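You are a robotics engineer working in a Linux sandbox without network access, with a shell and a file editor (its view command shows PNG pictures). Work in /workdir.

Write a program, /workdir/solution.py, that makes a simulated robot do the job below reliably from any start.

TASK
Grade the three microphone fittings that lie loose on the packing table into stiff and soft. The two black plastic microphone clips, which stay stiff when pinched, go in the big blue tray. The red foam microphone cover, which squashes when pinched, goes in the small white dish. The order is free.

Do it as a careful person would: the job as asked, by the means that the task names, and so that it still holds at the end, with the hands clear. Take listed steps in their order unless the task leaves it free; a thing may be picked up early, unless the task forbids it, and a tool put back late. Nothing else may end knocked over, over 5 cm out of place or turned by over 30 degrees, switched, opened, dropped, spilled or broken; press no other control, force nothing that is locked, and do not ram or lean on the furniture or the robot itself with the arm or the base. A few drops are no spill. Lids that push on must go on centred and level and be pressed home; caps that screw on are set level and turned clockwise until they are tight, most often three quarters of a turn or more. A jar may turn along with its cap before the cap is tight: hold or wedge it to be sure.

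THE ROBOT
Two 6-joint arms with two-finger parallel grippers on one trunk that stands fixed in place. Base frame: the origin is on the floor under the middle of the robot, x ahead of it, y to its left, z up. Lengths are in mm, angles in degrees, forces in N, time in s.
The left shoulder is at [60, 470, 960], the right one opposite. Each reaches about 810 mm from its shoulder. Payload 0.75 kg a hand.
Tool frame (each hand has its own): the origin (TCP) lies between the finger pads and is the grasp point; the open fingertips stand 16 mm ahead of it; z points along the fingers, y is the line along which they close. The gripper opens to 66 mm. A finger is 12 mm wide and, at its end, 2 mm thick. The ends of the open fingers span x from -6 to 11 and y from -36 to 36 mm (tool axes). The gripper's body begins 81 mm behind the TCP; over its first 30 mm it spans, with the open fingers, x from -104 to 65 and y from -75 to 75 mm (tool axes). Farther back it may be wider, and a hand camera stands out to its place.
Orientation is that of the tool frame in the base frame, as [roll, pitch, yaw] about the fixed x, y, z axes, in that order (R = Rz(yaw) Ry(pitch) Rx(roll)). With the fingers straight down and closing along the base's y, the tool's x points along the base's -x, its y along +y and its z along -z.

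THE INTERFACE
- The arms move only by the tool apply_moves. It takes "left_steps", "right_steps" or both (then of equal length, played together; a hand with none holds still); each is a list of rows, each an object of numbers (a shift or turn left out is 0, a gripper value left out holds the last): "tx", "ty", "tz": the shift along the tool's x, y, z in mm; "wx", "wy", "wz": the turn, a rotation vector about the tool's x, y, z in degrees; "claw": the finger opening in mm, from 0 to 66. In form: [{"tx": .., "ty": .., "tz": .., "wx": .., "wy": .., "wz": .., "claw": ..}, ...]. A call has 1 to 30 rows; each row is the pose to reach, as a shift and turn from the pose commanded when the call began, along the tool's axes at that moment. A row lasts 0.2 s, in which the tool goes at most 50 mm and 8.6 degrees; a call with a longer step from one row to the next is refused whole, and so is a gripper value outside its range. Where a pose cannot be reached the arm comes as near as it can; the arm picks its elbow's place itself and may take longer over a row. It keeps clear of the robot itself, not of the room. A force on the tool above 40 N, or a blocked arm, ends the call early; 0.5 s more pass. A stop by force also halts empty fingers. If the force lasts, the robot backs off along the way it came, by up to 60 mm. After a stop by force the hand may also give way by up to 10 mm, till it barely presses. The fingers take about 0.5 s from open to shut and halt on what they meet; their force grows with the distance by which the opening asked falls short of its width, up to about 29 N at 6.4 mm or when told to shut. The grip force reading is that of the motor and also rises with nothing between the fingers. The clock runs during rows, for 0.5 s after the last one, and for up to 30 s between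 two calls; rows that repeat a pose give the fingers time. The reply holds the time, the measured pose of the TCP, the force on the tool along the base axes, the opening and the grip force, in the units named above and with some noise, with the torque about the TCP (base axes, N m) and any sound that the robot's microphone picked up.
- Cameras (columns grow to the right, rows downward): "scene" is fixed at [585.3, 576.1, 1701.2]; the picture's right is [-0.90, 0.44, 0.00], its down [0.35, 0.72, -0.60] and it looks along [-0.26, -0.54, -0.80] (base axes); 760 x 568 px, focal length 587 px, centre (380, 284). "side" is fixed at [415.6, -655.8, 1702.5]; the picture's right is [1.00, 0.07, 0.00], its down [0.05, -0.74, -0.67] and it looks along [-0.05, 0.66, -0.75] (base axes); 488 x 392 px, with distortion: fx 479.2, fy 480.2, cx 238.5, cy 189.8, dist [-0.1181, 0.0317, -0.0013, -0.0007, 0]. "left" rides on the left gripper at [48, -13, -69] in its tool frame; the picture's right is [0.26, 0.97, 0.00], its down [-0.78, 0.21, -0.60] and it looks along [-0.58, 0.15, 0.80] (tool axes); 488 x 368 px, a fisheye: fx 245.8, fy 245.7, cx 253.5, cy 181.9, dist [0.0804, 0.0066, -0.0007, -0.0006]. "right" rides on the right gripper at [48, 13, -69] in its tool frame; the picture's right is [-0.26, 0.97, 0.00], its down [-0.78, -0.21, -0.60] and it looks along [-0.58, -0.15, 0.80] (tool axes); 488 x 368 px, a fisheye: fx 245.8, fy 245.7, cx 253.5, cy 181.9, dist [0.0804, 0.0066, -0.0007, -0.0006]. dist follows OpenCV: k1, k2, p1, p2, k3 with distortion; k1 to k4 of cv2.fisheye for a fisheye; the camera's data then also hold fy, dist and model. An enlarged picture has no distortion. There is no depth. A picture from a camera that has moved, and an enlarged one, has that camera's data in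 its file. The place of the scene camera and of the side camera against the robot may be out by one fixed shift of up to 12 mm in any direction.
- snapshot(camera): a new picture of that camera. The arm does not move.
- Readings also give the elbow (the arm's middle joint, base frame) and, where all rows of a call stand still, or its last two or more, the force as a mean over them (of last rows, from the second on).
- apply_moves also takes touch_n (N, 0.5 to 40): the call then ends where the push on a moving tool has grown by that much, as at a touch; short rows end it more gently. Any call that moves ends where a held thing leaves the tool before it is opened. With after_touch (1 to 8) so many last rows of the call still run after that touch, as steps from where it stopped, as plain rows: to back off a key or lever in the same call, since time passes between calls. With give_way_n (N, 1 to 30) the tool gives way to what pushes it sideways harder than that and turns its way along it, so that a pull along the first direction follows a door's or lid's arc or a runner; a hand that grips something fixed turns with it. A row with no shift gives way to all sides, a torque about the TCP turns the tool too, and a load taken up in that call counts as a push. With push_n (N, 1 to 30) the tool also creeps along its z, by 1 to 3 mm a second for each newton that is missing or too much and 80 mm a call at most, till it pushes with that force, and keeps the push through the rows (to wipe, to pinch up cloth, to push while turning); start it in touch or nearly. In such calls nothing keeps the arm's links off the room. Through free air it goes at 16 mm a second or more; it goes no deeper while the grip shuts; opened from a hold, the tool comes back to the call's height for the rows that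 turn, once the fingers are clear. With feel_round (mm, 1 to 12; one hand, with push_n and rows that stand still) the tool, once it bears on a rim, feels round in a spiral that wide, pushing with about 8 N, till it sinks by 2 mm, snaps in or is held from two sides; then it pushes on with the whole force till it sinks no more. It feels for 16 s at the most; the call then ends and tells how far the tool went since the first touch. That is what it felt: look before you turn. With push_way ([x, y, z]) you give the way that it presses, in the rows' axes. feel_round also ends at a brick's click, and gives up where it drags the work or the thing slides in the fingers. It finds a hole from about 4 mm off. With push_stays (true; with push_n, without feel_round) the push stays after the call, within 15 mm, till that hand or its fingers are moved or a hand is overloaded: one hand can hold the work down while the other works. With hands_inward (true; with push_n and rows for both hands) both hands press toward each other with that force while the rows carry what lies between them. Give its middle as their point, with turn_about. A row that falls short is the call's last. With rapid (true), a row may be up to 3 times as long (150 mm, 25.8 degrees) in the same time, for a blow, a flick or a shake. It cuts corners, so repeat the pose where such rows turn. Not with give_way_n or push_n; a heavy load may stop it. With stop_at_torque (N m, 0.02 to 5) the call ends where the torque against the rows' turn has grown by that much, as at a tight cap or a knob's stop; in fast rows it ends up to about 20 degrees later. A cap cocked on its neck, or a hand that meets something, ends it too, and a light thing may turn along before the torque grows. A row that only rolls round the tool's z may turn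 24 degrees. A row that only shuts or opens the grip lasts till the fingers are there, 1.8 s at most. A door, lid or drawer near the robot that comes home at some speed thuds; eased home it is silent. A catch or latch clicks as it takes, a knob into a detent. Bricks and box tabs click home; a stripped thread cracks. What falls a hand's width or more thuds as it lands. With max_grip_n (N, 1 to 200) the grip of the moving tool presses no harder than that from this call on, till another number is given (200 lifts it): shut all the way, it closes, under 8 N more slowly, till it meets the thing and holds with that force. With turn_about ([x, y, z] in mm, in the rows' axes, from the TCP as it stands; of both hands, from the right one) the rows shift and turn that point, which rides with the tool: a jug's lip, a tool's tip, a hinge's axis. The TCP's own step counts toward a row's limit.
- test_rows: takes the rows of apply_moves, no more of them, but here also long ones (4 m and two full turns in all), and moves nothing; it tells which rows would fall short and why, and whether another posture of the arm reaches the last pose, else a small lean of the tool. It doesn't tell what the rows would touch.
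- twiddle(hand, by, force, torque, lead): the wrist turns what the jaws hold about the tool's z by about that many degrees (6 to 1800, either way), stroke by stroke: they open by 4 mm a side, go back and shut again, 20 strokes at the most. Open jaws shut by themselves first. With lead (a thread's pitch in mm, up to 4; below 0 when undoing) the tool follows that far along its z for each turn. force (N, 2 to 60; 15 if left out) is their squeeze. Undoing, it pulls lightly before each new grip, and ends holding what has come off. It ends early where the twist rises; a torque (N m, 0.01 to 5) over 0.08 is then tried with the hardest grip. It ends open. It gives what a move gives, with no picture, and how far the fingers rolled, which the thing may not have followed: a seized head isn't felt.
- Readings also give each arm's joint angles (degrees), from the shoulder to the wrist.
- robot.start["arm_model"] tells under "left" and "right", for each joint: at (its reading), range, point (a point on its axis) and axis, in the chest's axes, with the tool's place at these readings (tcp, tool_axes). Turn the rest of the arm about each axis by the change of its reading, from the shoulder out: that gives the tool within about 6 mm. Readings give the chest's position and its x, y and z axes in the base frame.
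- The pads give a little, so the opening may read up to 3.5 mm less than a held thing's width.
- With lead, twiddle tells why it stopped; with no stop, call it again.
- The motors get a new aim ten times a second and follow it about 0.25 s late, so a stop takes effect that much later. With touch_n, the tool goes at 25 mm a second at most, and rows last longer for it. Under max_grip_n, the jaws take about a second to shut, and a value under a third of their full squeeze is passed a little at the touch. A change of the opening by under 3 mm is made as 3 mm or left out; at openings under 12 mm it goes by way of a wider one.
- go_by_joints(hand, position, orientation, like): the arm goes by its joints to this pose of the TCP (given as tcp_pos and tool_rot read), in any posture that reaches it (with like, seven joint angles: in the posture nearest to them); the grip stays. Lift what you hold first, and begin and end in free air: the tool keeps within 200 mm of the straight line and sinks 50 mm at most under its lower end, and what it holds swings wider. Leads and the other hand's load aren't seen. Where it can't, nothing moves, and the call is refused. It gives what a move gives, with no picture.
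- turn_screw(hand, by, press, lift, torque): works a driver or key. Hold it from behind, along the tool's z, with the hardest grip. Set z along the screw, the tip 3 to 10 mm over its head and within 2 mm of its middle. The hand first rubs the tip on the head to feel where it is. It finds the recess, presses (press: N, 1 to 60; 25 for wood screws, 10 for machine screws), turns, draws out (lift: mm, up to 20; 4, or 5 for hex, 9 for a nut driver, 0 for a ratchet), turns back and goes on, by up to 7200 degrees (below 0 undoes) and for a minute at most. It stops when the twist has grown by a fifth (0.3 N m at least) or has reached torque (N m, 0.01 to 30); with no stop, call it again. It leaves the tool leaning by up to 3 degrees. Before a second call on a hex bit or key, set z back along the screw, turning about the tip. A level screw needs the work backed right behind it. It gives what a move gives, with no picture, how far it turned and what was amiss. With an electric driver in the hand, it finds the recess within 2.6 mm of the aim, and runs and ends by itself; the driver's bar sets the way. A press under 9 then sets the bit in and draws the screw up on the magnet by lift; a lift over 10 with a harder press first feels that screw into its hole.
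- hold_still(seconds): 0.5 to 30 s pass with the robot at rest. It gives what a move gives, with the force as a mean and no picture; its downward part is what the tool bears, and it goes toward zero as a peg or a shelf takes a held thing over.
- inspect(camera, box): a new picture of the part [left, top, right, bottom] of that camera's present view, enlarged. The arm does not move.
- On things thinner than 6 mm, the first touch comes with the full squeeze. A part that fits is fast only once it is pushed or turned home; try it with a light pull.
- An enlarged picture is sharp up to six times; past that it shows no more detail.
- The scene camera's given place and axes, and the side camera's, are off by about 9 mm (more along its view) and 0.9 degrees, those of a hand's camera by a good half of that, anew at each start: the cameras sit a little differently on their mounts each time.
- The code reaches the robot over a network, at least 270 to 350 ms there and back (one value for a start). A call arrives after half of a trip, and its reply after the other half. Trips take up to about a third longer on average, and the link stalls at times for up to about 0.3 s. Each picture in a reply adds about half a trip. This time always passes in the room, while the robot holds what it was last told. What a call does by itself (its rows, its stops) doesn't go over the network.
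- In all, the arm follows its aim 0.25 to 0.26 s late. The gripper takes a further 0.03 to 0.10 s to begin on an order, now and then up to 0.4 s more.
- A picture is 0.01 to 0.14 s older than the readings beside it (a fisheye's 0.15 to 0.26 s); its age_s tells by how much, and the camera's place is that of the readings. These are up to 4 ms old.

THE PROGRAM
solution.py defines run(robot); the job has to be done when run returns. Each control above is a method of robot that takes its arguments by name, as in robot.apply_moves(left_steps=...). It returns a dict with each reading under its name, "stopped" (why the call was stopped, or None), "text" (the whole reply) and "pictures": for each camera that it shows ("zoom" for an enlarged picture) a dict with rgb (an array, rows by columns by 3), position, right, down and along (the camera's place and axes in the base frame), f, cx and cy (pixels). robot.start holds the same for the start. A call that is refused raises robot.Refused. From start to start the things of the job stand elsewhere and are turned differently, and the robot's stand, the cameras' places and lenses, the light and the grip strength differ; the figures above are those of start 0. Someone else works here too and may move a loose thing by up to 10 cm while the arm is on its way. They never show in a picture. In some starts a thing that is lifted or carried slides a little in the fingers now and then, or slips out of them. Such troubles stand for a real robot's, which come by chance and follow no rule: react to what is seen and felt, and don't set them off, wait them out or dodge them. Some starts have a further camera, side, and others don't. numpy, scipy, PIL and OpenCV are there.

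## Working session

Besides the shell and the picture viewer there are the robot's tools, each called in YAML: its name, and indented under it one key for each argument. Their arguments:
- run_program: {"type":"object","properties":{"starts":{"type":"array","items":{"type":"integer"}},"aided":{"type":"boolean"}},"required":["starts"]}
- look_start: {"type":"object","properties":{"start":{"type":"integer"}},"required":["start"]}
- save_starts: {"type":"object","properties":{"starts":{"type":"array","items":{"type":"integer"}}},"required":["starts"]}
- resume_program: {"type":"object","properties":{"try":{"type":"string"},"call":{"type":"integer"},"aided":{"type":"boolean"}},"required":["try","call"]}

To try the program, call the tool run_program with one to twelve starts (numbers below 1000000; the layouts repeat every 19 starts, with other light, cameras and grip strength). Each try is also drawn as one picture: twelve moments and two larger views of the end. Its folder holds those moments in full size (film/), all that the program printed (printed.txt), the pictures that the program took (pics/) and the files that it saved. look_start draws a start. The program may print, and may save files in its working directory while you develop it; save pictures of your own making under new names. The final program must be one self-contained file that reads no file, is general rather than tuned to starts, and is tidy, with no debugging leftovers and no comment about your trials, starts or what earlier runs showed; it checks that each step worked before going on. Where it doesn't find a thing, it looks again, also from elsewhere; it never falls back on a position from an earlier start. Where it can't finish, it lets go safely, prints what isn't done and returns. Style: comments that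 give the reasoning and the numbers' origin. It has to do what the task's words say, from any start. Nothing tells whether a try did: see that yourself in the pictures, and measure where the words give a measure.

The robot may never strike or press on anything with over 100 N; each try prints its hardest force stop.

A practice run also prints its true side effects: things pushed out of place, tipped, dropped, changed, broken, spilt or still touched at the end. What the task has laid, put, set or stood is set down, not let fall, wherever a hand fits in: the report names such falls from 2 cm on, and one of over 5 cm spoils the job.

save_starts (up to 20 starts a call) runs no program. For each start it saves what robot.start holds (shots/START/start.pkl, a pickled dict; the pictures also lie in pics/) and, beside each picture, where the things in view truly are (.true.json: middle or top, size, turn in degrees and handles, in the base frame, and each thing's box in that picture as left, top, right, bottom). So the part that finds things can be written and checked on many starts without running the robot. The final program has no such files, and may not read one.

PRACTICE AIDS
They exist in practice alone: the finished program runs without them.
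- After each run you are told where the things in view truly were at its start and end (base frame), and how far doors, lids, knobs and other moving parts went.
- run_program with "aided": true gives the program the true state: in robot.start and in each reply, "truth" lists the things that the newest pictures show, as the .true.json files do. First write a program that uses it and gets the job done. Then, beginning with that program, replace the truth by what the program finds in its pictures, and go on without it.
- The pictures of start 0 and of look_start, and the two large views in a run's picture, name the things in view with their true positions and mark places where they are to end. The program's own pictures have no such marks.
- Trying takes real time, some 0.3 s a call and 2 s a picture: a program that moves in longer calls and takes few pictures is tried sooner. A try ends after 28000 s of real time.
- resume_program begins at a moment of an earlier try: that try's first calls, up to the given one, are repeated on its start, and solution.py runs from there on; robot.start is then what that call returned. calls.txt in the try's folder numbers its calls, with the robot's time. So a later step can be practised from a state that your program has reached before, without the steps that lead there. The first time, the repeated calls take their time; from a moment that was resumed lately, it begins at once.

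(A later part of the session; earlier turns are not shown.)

View /tmp/m0.png

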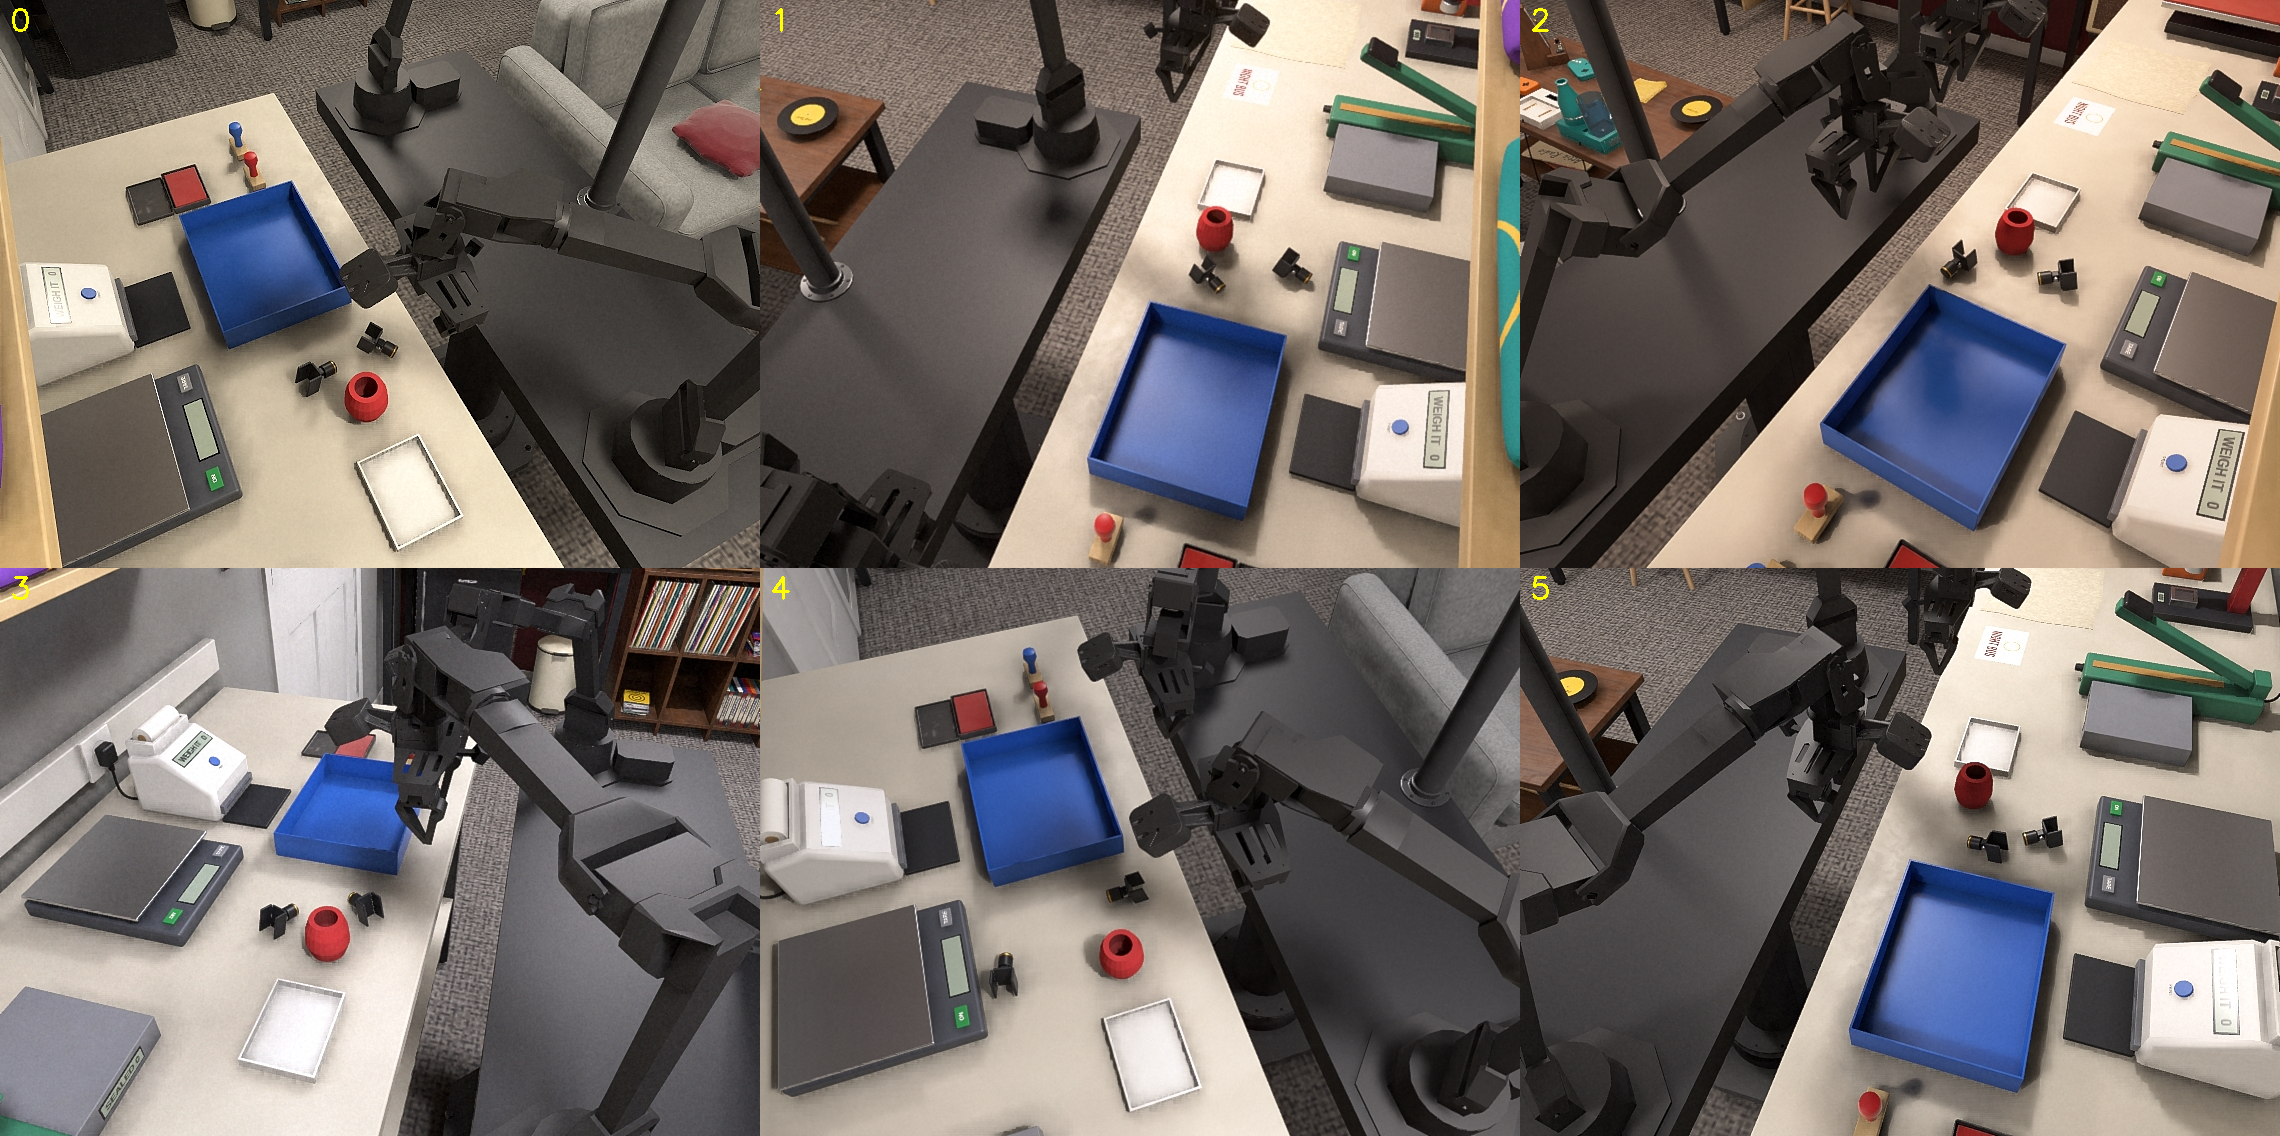

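View /tmp/m1.png

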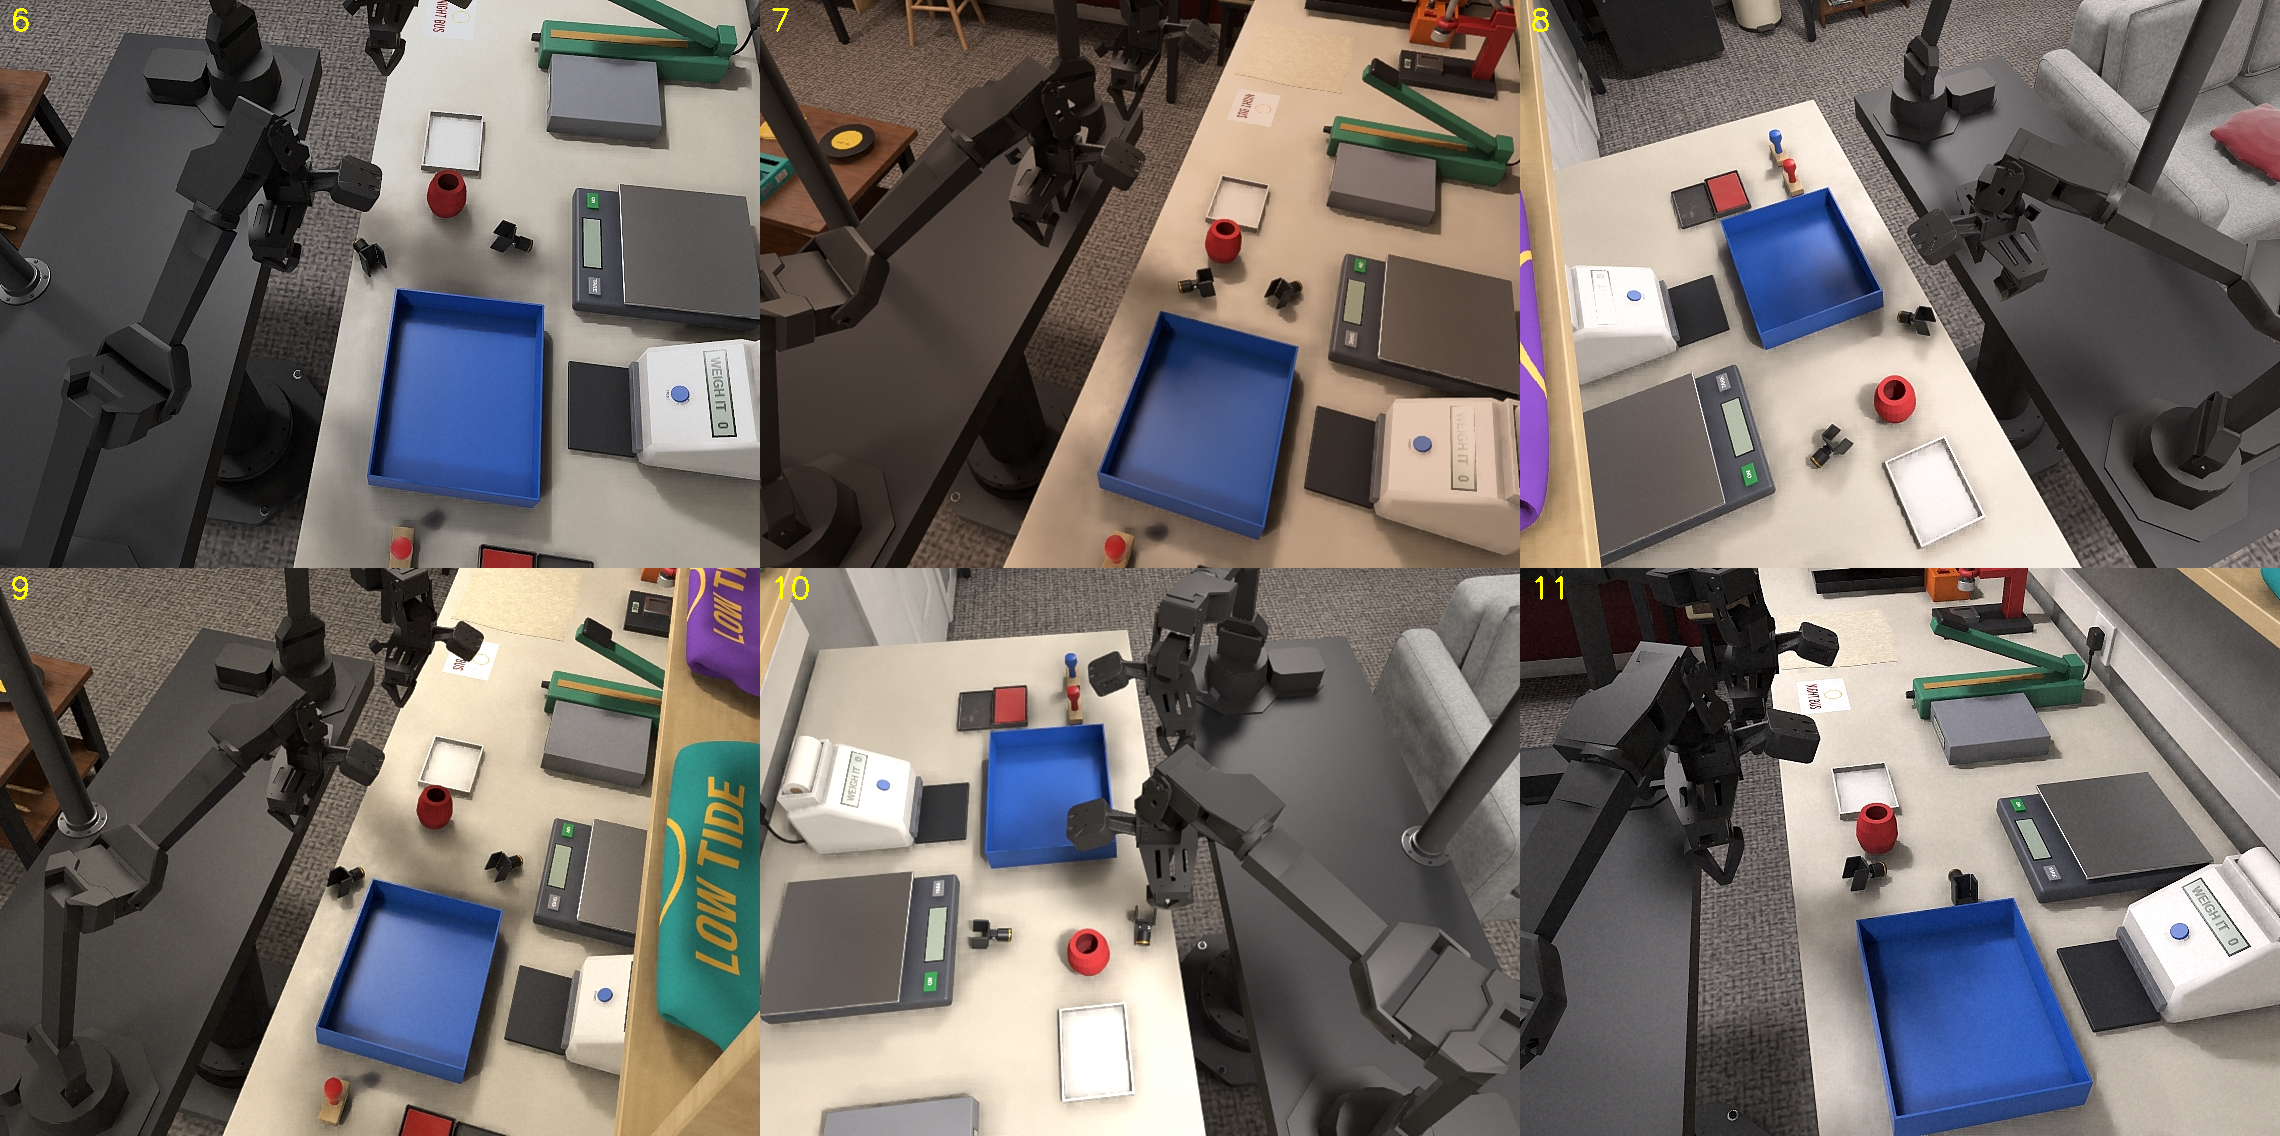

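View /tmp/m2.png

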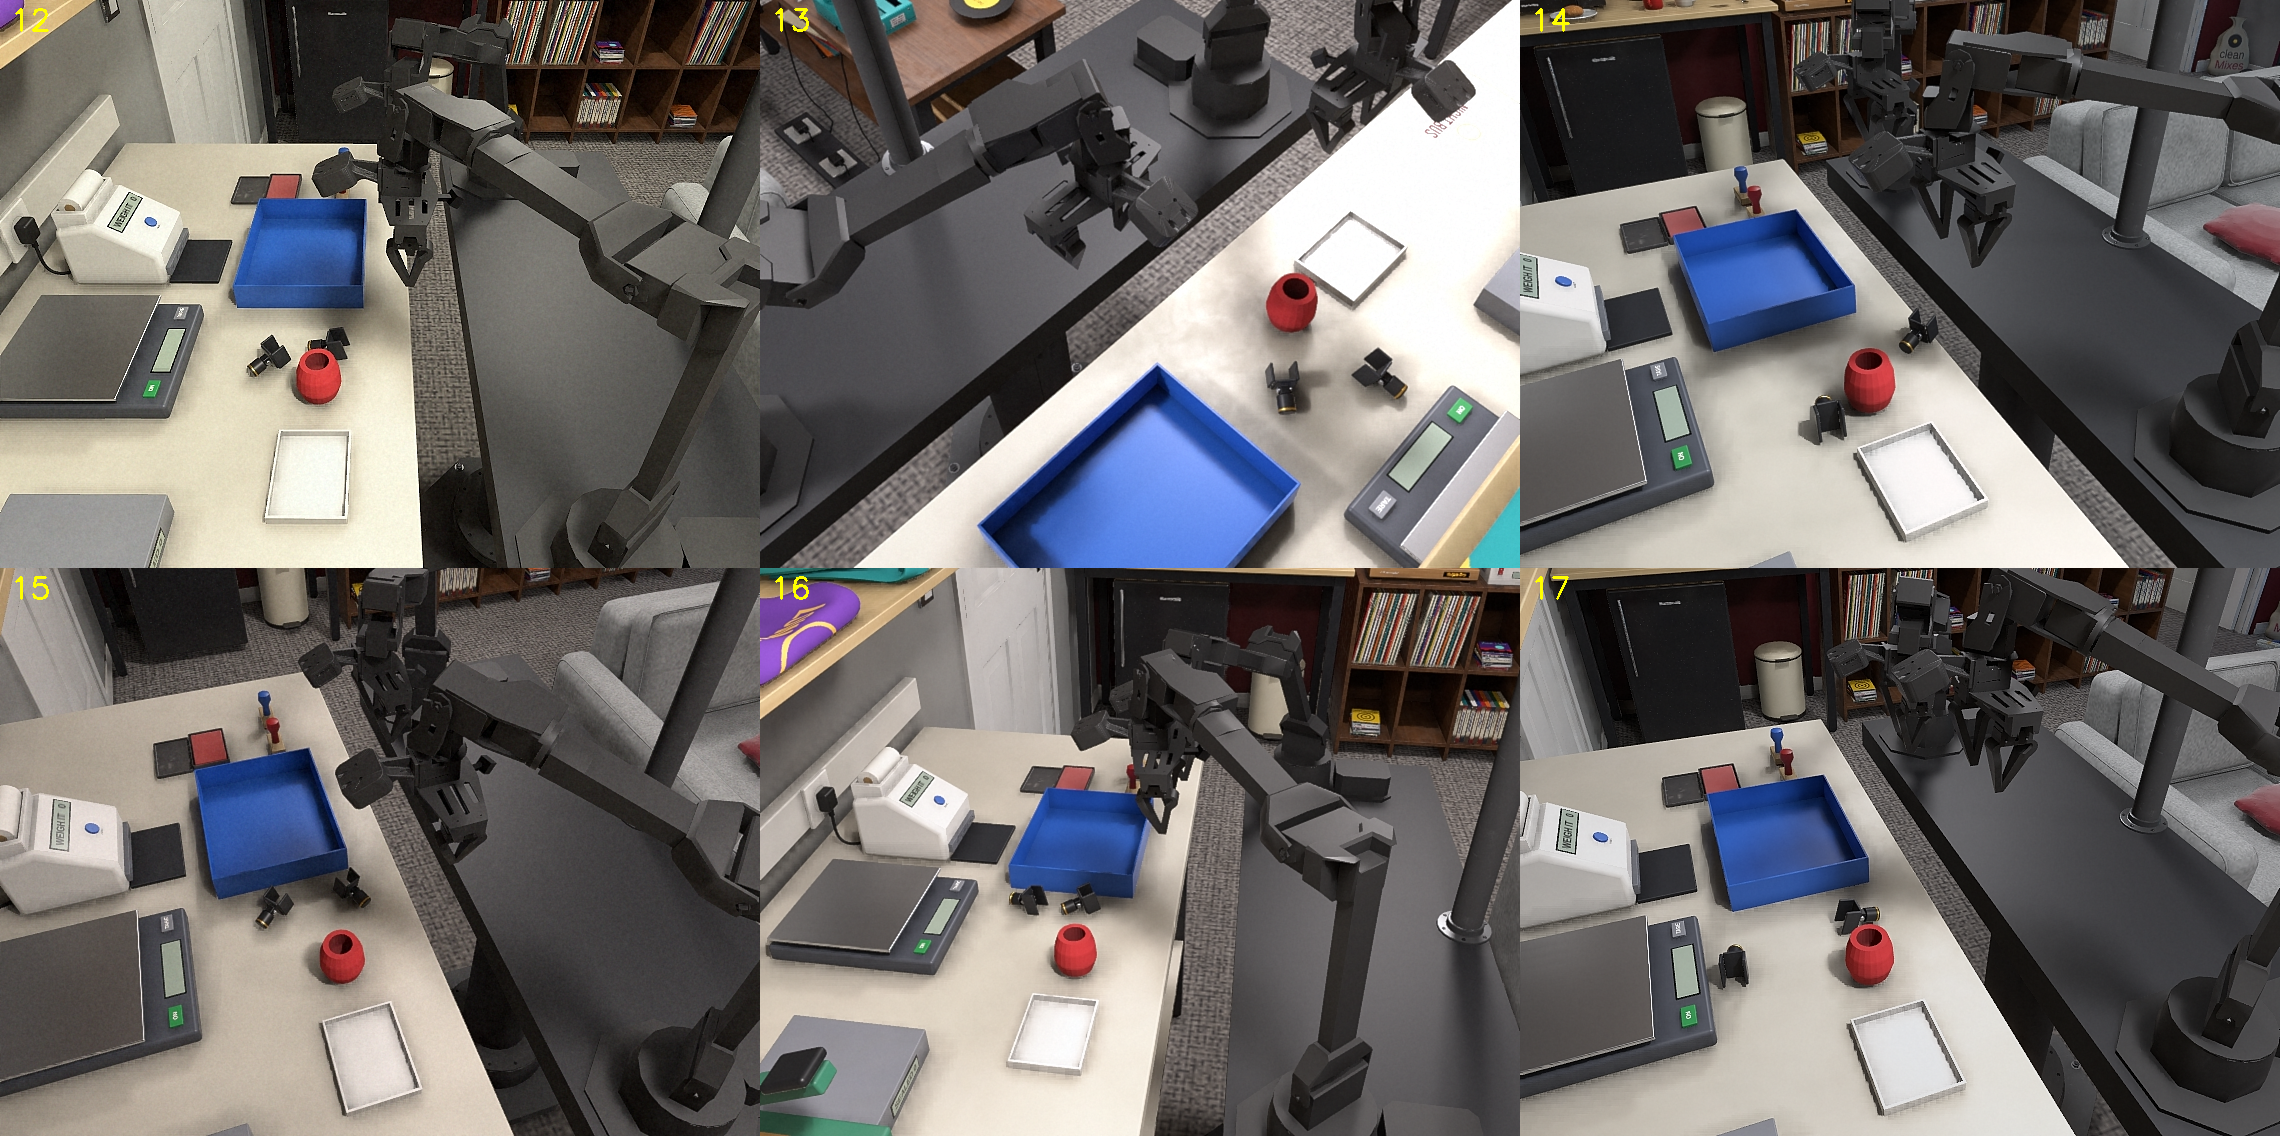

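```bash
cd /workdir; cat > solution.py <<'E'
import numpy as np, pickle
from scipy.spatial.transform import Rotation as Rot
LOG=[]
def pose(r,h='left'):
    return np.array(r[h+'_tcp_pos']), Rot.from_euler('xyz',r[h+'_tool_rot'],degrees=True).as_matrix()
def move(robot,r,p,R,h='left',claw=None,v=30,**kw):
    p0,R0=pose(r,h)
    d=R0.T@(np.array(p)-p0); w=Rot.from_matrix(R0.T@R).as_rotvec(degrees=True)
    n=int(min(30,max(1,np.ceil(np.linalg.norm(d)/v),np.ceil(np.linalg.norm(w)/7))))
    rows=[]
    for i in range(1,n+1):
        row=dict(zip(['tx','ty','tz','wx','wy','wz'],map(float,np.r_[d,w]*i/n)))
        if claw is not None: row['claw']=claw
        rows.append(row)
    r=robot.apply_moves(**{h+'_steps':rows},**kw)
    print('target',np.round(p,1),'->',r[h+'_tcp_pos'],r[h+'_tool_rot'],r[h+'_wrist_force'],r['stopped'],list(r.get('pictures',{})))
    LOG.append(r)
    return r
def proj(c,P):
    d=np.array(P)-c['position']; x,y,z=d@c['right'],d@c['down'],d@c['along']
    return c['cx']+c['f']*x/z,c['cy']+c['f']*y/z
def run(robot):
    r=robot.start
    print([m for m in dir(robot) if not m.startswith('_')])
    for cam in ['scene','side']:
        for P in [(358,135,878),(468,144,878),(420,220,895)]:
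            u,v=proj(r['pictures'][cam],P)
            z=robot.inspect(camera=cam,box=[int(u-45),int(v-35),int(u+45),int(v+35)])
            LOG.append(z)
    print(z['text'],{k:(v if k!='rgb' else v.shape) for k,v in z['pictures']['zoom'].items()})
    D=np.diag([-1.,1,-1])
    r=move(robot,r,(420,220,1040),D)
    print(r['text'])
    LOG.append(robot.snapshot(camera='left'))
    r=move(robot,r,(420,220,985),D)
    LOG.append(robot.snapshot(camera='left'))
    z=robot.inspect(camera='left',box=[150,80,350,250]); LOG.append(z)
    print(z['text'],{k:(v if k!='rgb' else v.shape) for k,v in z['pictures']['zoom'].items()})
    r=move(robot,r,(468,144,985),D)
    LOG.append(robot.snapshot(camera='left'))
    r=move(robot,r,(468,144,960),D)
    LOG.append(robot.snapshot(camera='left'))
    LOG.append(robot.inspect(camera='left',box=[150,80,350,250]))
    r=move(robot,r,(358,135,960),D)
    LOG.append(robot.snapshot(camera='left'))
    LOG.append(robot.inspect(camera='left',box=[150,80,350,250]))
    r=move(robot,r,(358,135,1000),D,claw=0)
    r=move(robot,r,(358,135,1000),D,claw=0)
    LOG.append(robot.snapshot(camera='left'))
    LOG.append(robot.snapshot(camera='scene'))
    pickle.dump(LOG,open('log.pkl','wb'))
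E
```

```text
(no output)
```

run_program:
  starts: [0]
  aided: true

```text
start 0: the program ran to its end; ended at 19 s after 23 calls; force stops 0; side effects: none; picture: runs/002_start0/film.png
truly, at the start (base frame, mm): microphone clip middle [358.0, 135.0, 878.0], turned 39.0 degrees; outgoing mail tray top [470.0, -110.0, 863.0], turned 90.0 degrees; microphone clip middle [468.0, 144.0, 878.0], turned 103.0 degrees; foam windscreen middle [420.0, 220.0, 895.0]; pick dish top [420.0, 360.0, 863.0], turned 90.0 degrees; pick dish middle [420.0, 360.0, 867.0], turned 90.0 degrees; rubber stamp middle [415.0, -430.0, 896.0], turned -90.0 degrees; rubber stamp middle [415.0, -330.0, 896.0], turned -90.0 degrees; postal scale power key middle [657.0, 240.0, 893.0], slid to -0.0 (shut 0.0, open 3.0); ink pad middle [585.0, -360.0, 868.0], turned -90.0 degrees; postal scale tare key middle [657.0, 80.0, 893.0], slid to -0.0 (shut 0.0, open 3.0); outgoing mail tray middle [470.0, -110.0, 885.0], turned 90.0 degrees
truly, at the end (base frame, mm): microphone clip middle [358.0, 135.0, 878.0], turned 39.0 degrees; outgoing mail tray top [470.0, -110.0, 863.0], turned 90.0 degrees; microphone clip middle [468.0, 144.0, 878.0], turned 103.0 degrees; foam windscreen middle [420.0, 220.0, 895.0]; pick dish top [420.0, 360.0, 863.0], turned 90.0 degrees; pick dish middle [420.0, 360.0, 867.0], turned 90.0 degrees; outgoing mail tray middle [470.0, -110.0, 885.0], turned 90.0 degrees; rubber stamp middle [415.0, -430.0, 896.0], turned -90.0 degrees; rubber stamp middle [415.0, -330.0, 896.0], turned -90.0 degrees; postal scale tare key middle [657.0, 80.0, 893.0], slid to -0.0 (shut 0.0, open 3.0); postal scale power key middle [657.0, 240.0, 893.0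], slid to -0.0 (shut 0.0, open 3.0); ink pad middle [585.0, -360.0, 868.0], turned -90.0 degrees; postal scale middle [765.0, 160.0, 875.0], turned -90.0 degrees
truly, parts that move: postal scale power key slides from 0 (shut) to 3 (open) mm: -0 at the start, -0 to -0 on the way, -0 at the end; postal scale tare key slides from 0 (shut) to 3 (open) mm: -0 at the start, -0 to -0 on the way, -0 at the end; scale pan slides from 0 (shut) to 10 (open) mm: 0.6 at the start, 0.6 to 0.6 on the way, 0.6 at the end; sealer timer knob turns from 0 (shut) to 270 (open) degrees: 0 at the start, 0 to 0 on the way, 0 at the end; postage print key slides from 0 (shut) to 3 (open) mm: -0 at the start, -0 to -0 on the way, -0 at the end
['Refused', 'start']
5.39 times; it has an f, cx and cy of its own {'position': array([ 415.6, -655.8, 1702.5]), 'right': array([0.9974, 0.0715, 0.    ]), 'down': array([ 0.0533, -0.744 , -0.6661]), 'along': array([-0.0476,  0.6644, -0.7459]), 'f': 2584.8, 'cx': 100.0, 'cy': 448.7, 'age_s': 0.099, 'rgb': (392, 488, 3)}
target [ 420  220 1040] -> [416.8, 220.8, 1043.1] [179.8, -0.3, 179.9] [-13.8, 8.8, -5.7] None []
time_s: 4.7
left_tcp_pos: [416.8, 220.8, 1043.1]
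left_tool_rot: [179.8, -0.3, 179.9]
left_wrist_force: [-13.8, 8.8, -5.7]
left_moment: [0.19, 0.44, 0.06]
left_finger_gap: 66.0
left_gripper_force: 0.0
left_joint angles: [34.9, 15.3, 0.0, 72.9, 0.1, 92.2, 34.8]
left_elbow: [172.0, 392.0, 1234.2]
right_tcp_pos: [300.5, -470.2, 1158.5]
right_tool_rot: [-179.9, -0.3, 180.0]
right_wrist_force: [0.0, 1.0, 0.8]
right_moment: [-0.14, 0.06, -0.03]
right_finger_gap: 66.0
right_gripper_force: 0.1
right_joint angles: [0.0, -19.3, 0.0, 90.7, -0.1, 108.9, -0.1]
right_elbow: [17.1, -470.0, 1263.1]
left joints allow a turn about the tool's z of: [210.0, -140.0]
chest position: [0.0, 0.0, 960.0]
chest axes: [[1.0, 0.0, 0.0], [0.0, 1.0, 0.0], [0.0, 0.0, 1.0]]
target [420 220 985] -> [425.2, 216.7, 989.4] [-179.4, 0.9, 179.9] [2.2, -2.4, 5.4] None []
2.23 times; it has an f, cx and cy of its own {'position': array([ 377.5,  205.7, 1055.9]), 'right': array([-0.2541,  0.9671, -0.0133]), 'down': array([0.7666, 0.2098, 0.6068]), 'along': array([ 0.5897,  0.1441, -0.7947]), 'f': 548.4, 'cx': 253.1, 'cy': 287.3, 'age_s': 0.169, 'rgb': (488, 488, 3)}
target [468 144 985] -> [466.0, 148.1, 978.8] [179.7, -0.3, -180.0] [-18.6, 15.3, -6.3] None []
target [468 144 960] -> [469.7, 142.5, 964.1] [180.0, 0.0, 180.0] [4.1, -2.7, 6.7] None []
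target [358 135 960] -> [359.5, 132.9, 945.1] [178.7, -1.2, -179.7] [12.7, -15.1, 2.0] None []
target [ 358  135 1000] -> [355.3, 137.3, 995.9] [179.8, -0.1, 179.9] [-0.2, 0.4, -8.4] None []
target [ 358  135 1000] -> [356.9, 135.4, 1004.5] [-179.8, 0.3, 179.9] [-4.5, 4.2, -8.1] None []
```

```bash
cd /workdir; ls -R runs/002_start0 | head -80; cat runs/002_start0/calls.txt; cd runs/002_start0/pics; python3 -c "
import cv2,glob,numpy as np
fs=sorted(glob.glob('*zoom*.png'))
print(fs)
ims=[cv2.resize(cv2.imread(f),(640,500)) for f in fs[:6]]
cv2.imwrite('/tmp/a.png',np.vstack([np.hstack(ims[:3]),np.hstack(ims[3:])]))
"
```

```text
runs/002_start0:
calls.txt
film
film.png
log.pkl
pics
printed.txt
solution.py

runs/002_start0/film:
00_0s.png
01_0s.png
02_5s.png
03_5s.png
04_11s.png
05_11s.png
06_16s.png
07_16s.png
08_18s.png
09_18s.png
10_19s.png
11_19s.png

runs/002_start0/pics:
000_left.json
000_left.png
000_right.json
000_right.png
000_scene.json
000_scene.png
000_side.json
000_side.png
001_zoom.json
001_zoom.png
002_zoom.json
002_zoom.png
003_zoom.json
003_zoom.png
004_zoom.json
004_zoom.png
005_zoom.json
005_zoom.png
006_zoom.json
006_zoom.png
008_left.json
008_left.png
011_left.json
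011_left.png
012_zoom.json
012_zoom.png
014_left.json
014_left.png
017_left.json
017_left.png
018_zoom.json
018_zoom.png
020_left.json
020_left.png
021_zoom.json
021_zoom.png
025_left.json
025_left.png
026_scene.json
026_scene.png
1 0.2 s inspect
2 0.8 s inspect
3 1.3 s inspect
4 1.8 s inspect
5 2.3 s inspect
6 2.8 s inspect
7 4.7 s apply_moves
8 5.0 s snapshot
9 6.5 s apply_moves
10 6.9 s snapshot
11 7.4 s inspect
12 9.1 s apply_moves
13 9.4 s snapshot
14 10.6 s apply_moves
15 11.0 s snapshot
16 11.6 s inspect
17 13.4 s apply_moves
18 13.8 s snapshot
19 14.3 s inspect
20 16.2 s apply_moves
21 17.3 s apply_moves
22 17.7 s snapshot
23 18.2 s snapshot
['001_zoom.png', '002_zoom.png', '003_zoom.png', '004_zoom.png', '005_zoom.png', '006_zoom.png', '012_zoom.png', '018_zoom.png', '021_zoom.png']
```

View /tmp/a.png

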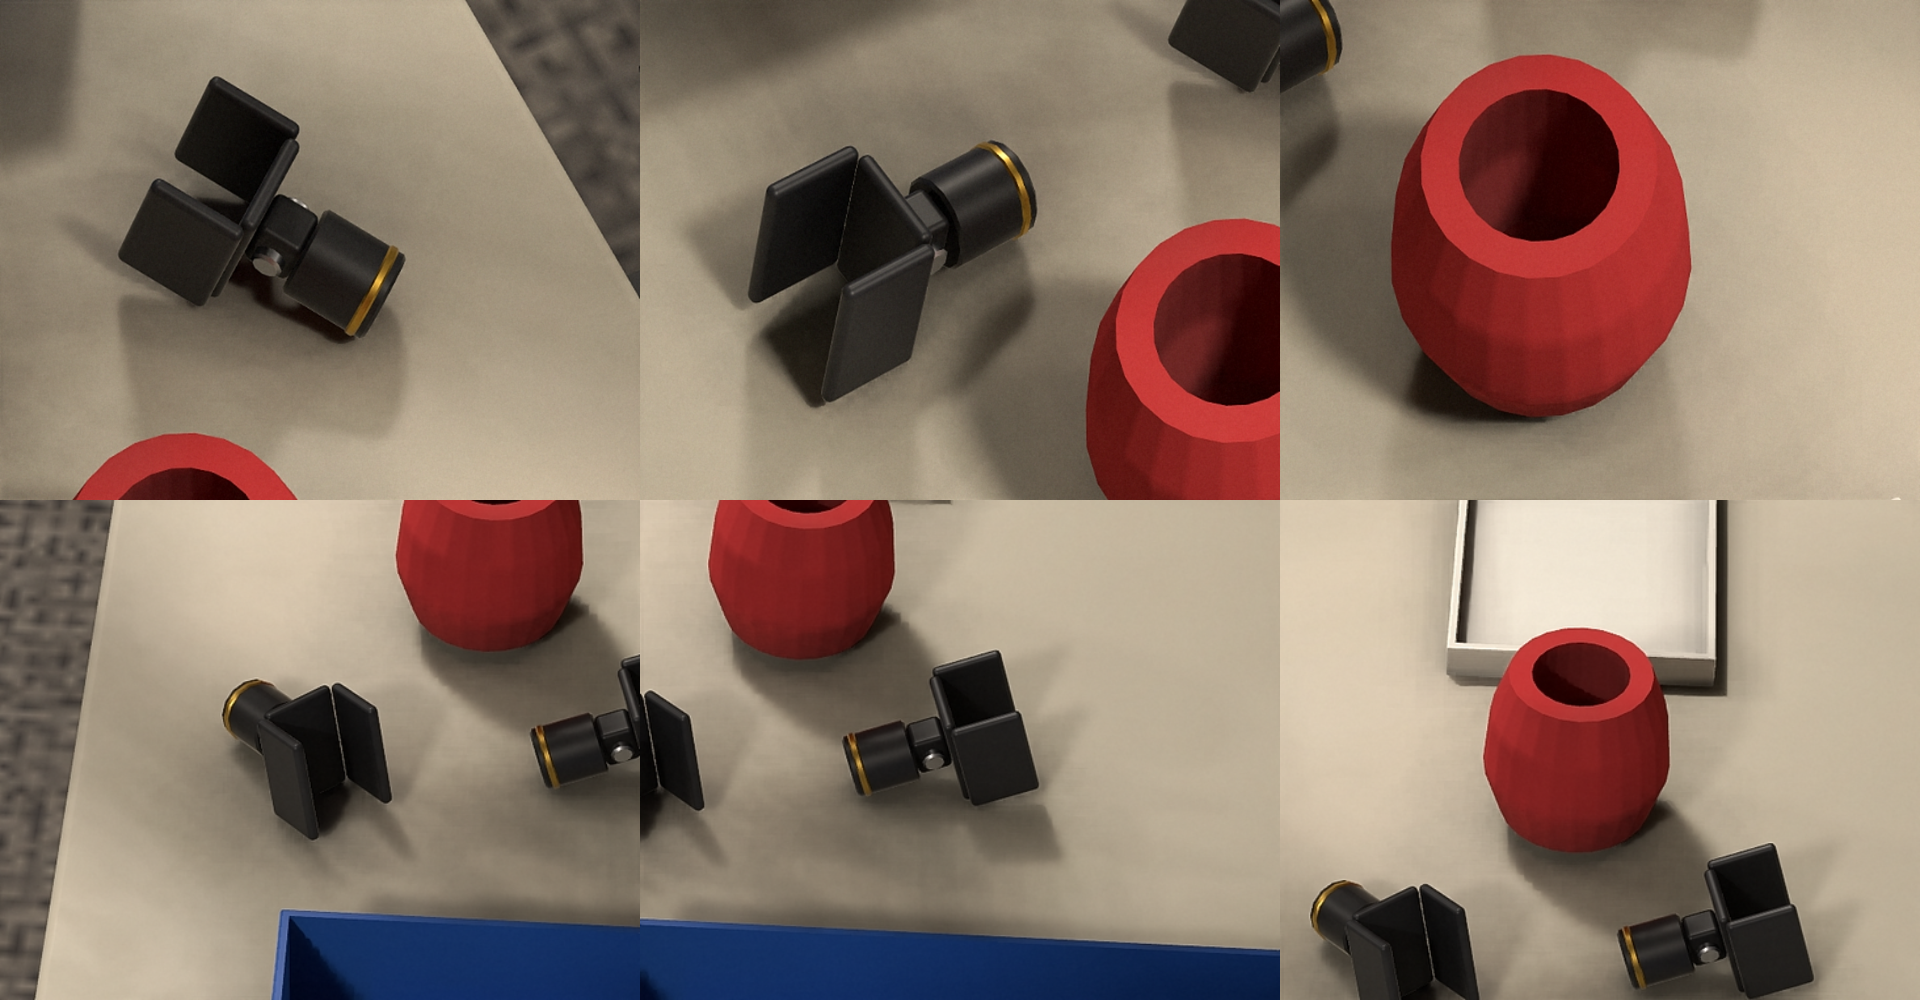

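```bash
cd /workdir/runs/002_start0/pics; python3 -c "
import cv2,glob,numpy as np
fs=['008_left','011_left','012_zoom','014_left','017_left','018_zoom','020_left','021_zoom','025_left']
ims=[cv2.resize(cv2.imread(f+'.png'),(650,490)) for f in fs]
cv2.imwrite('/tmp/a.png',np.vstack([np.hstack(ims[:3]),np.hstack(ims[3:6]),np.hstack(ims[6:])]))
"
```

```text
(no output)
```

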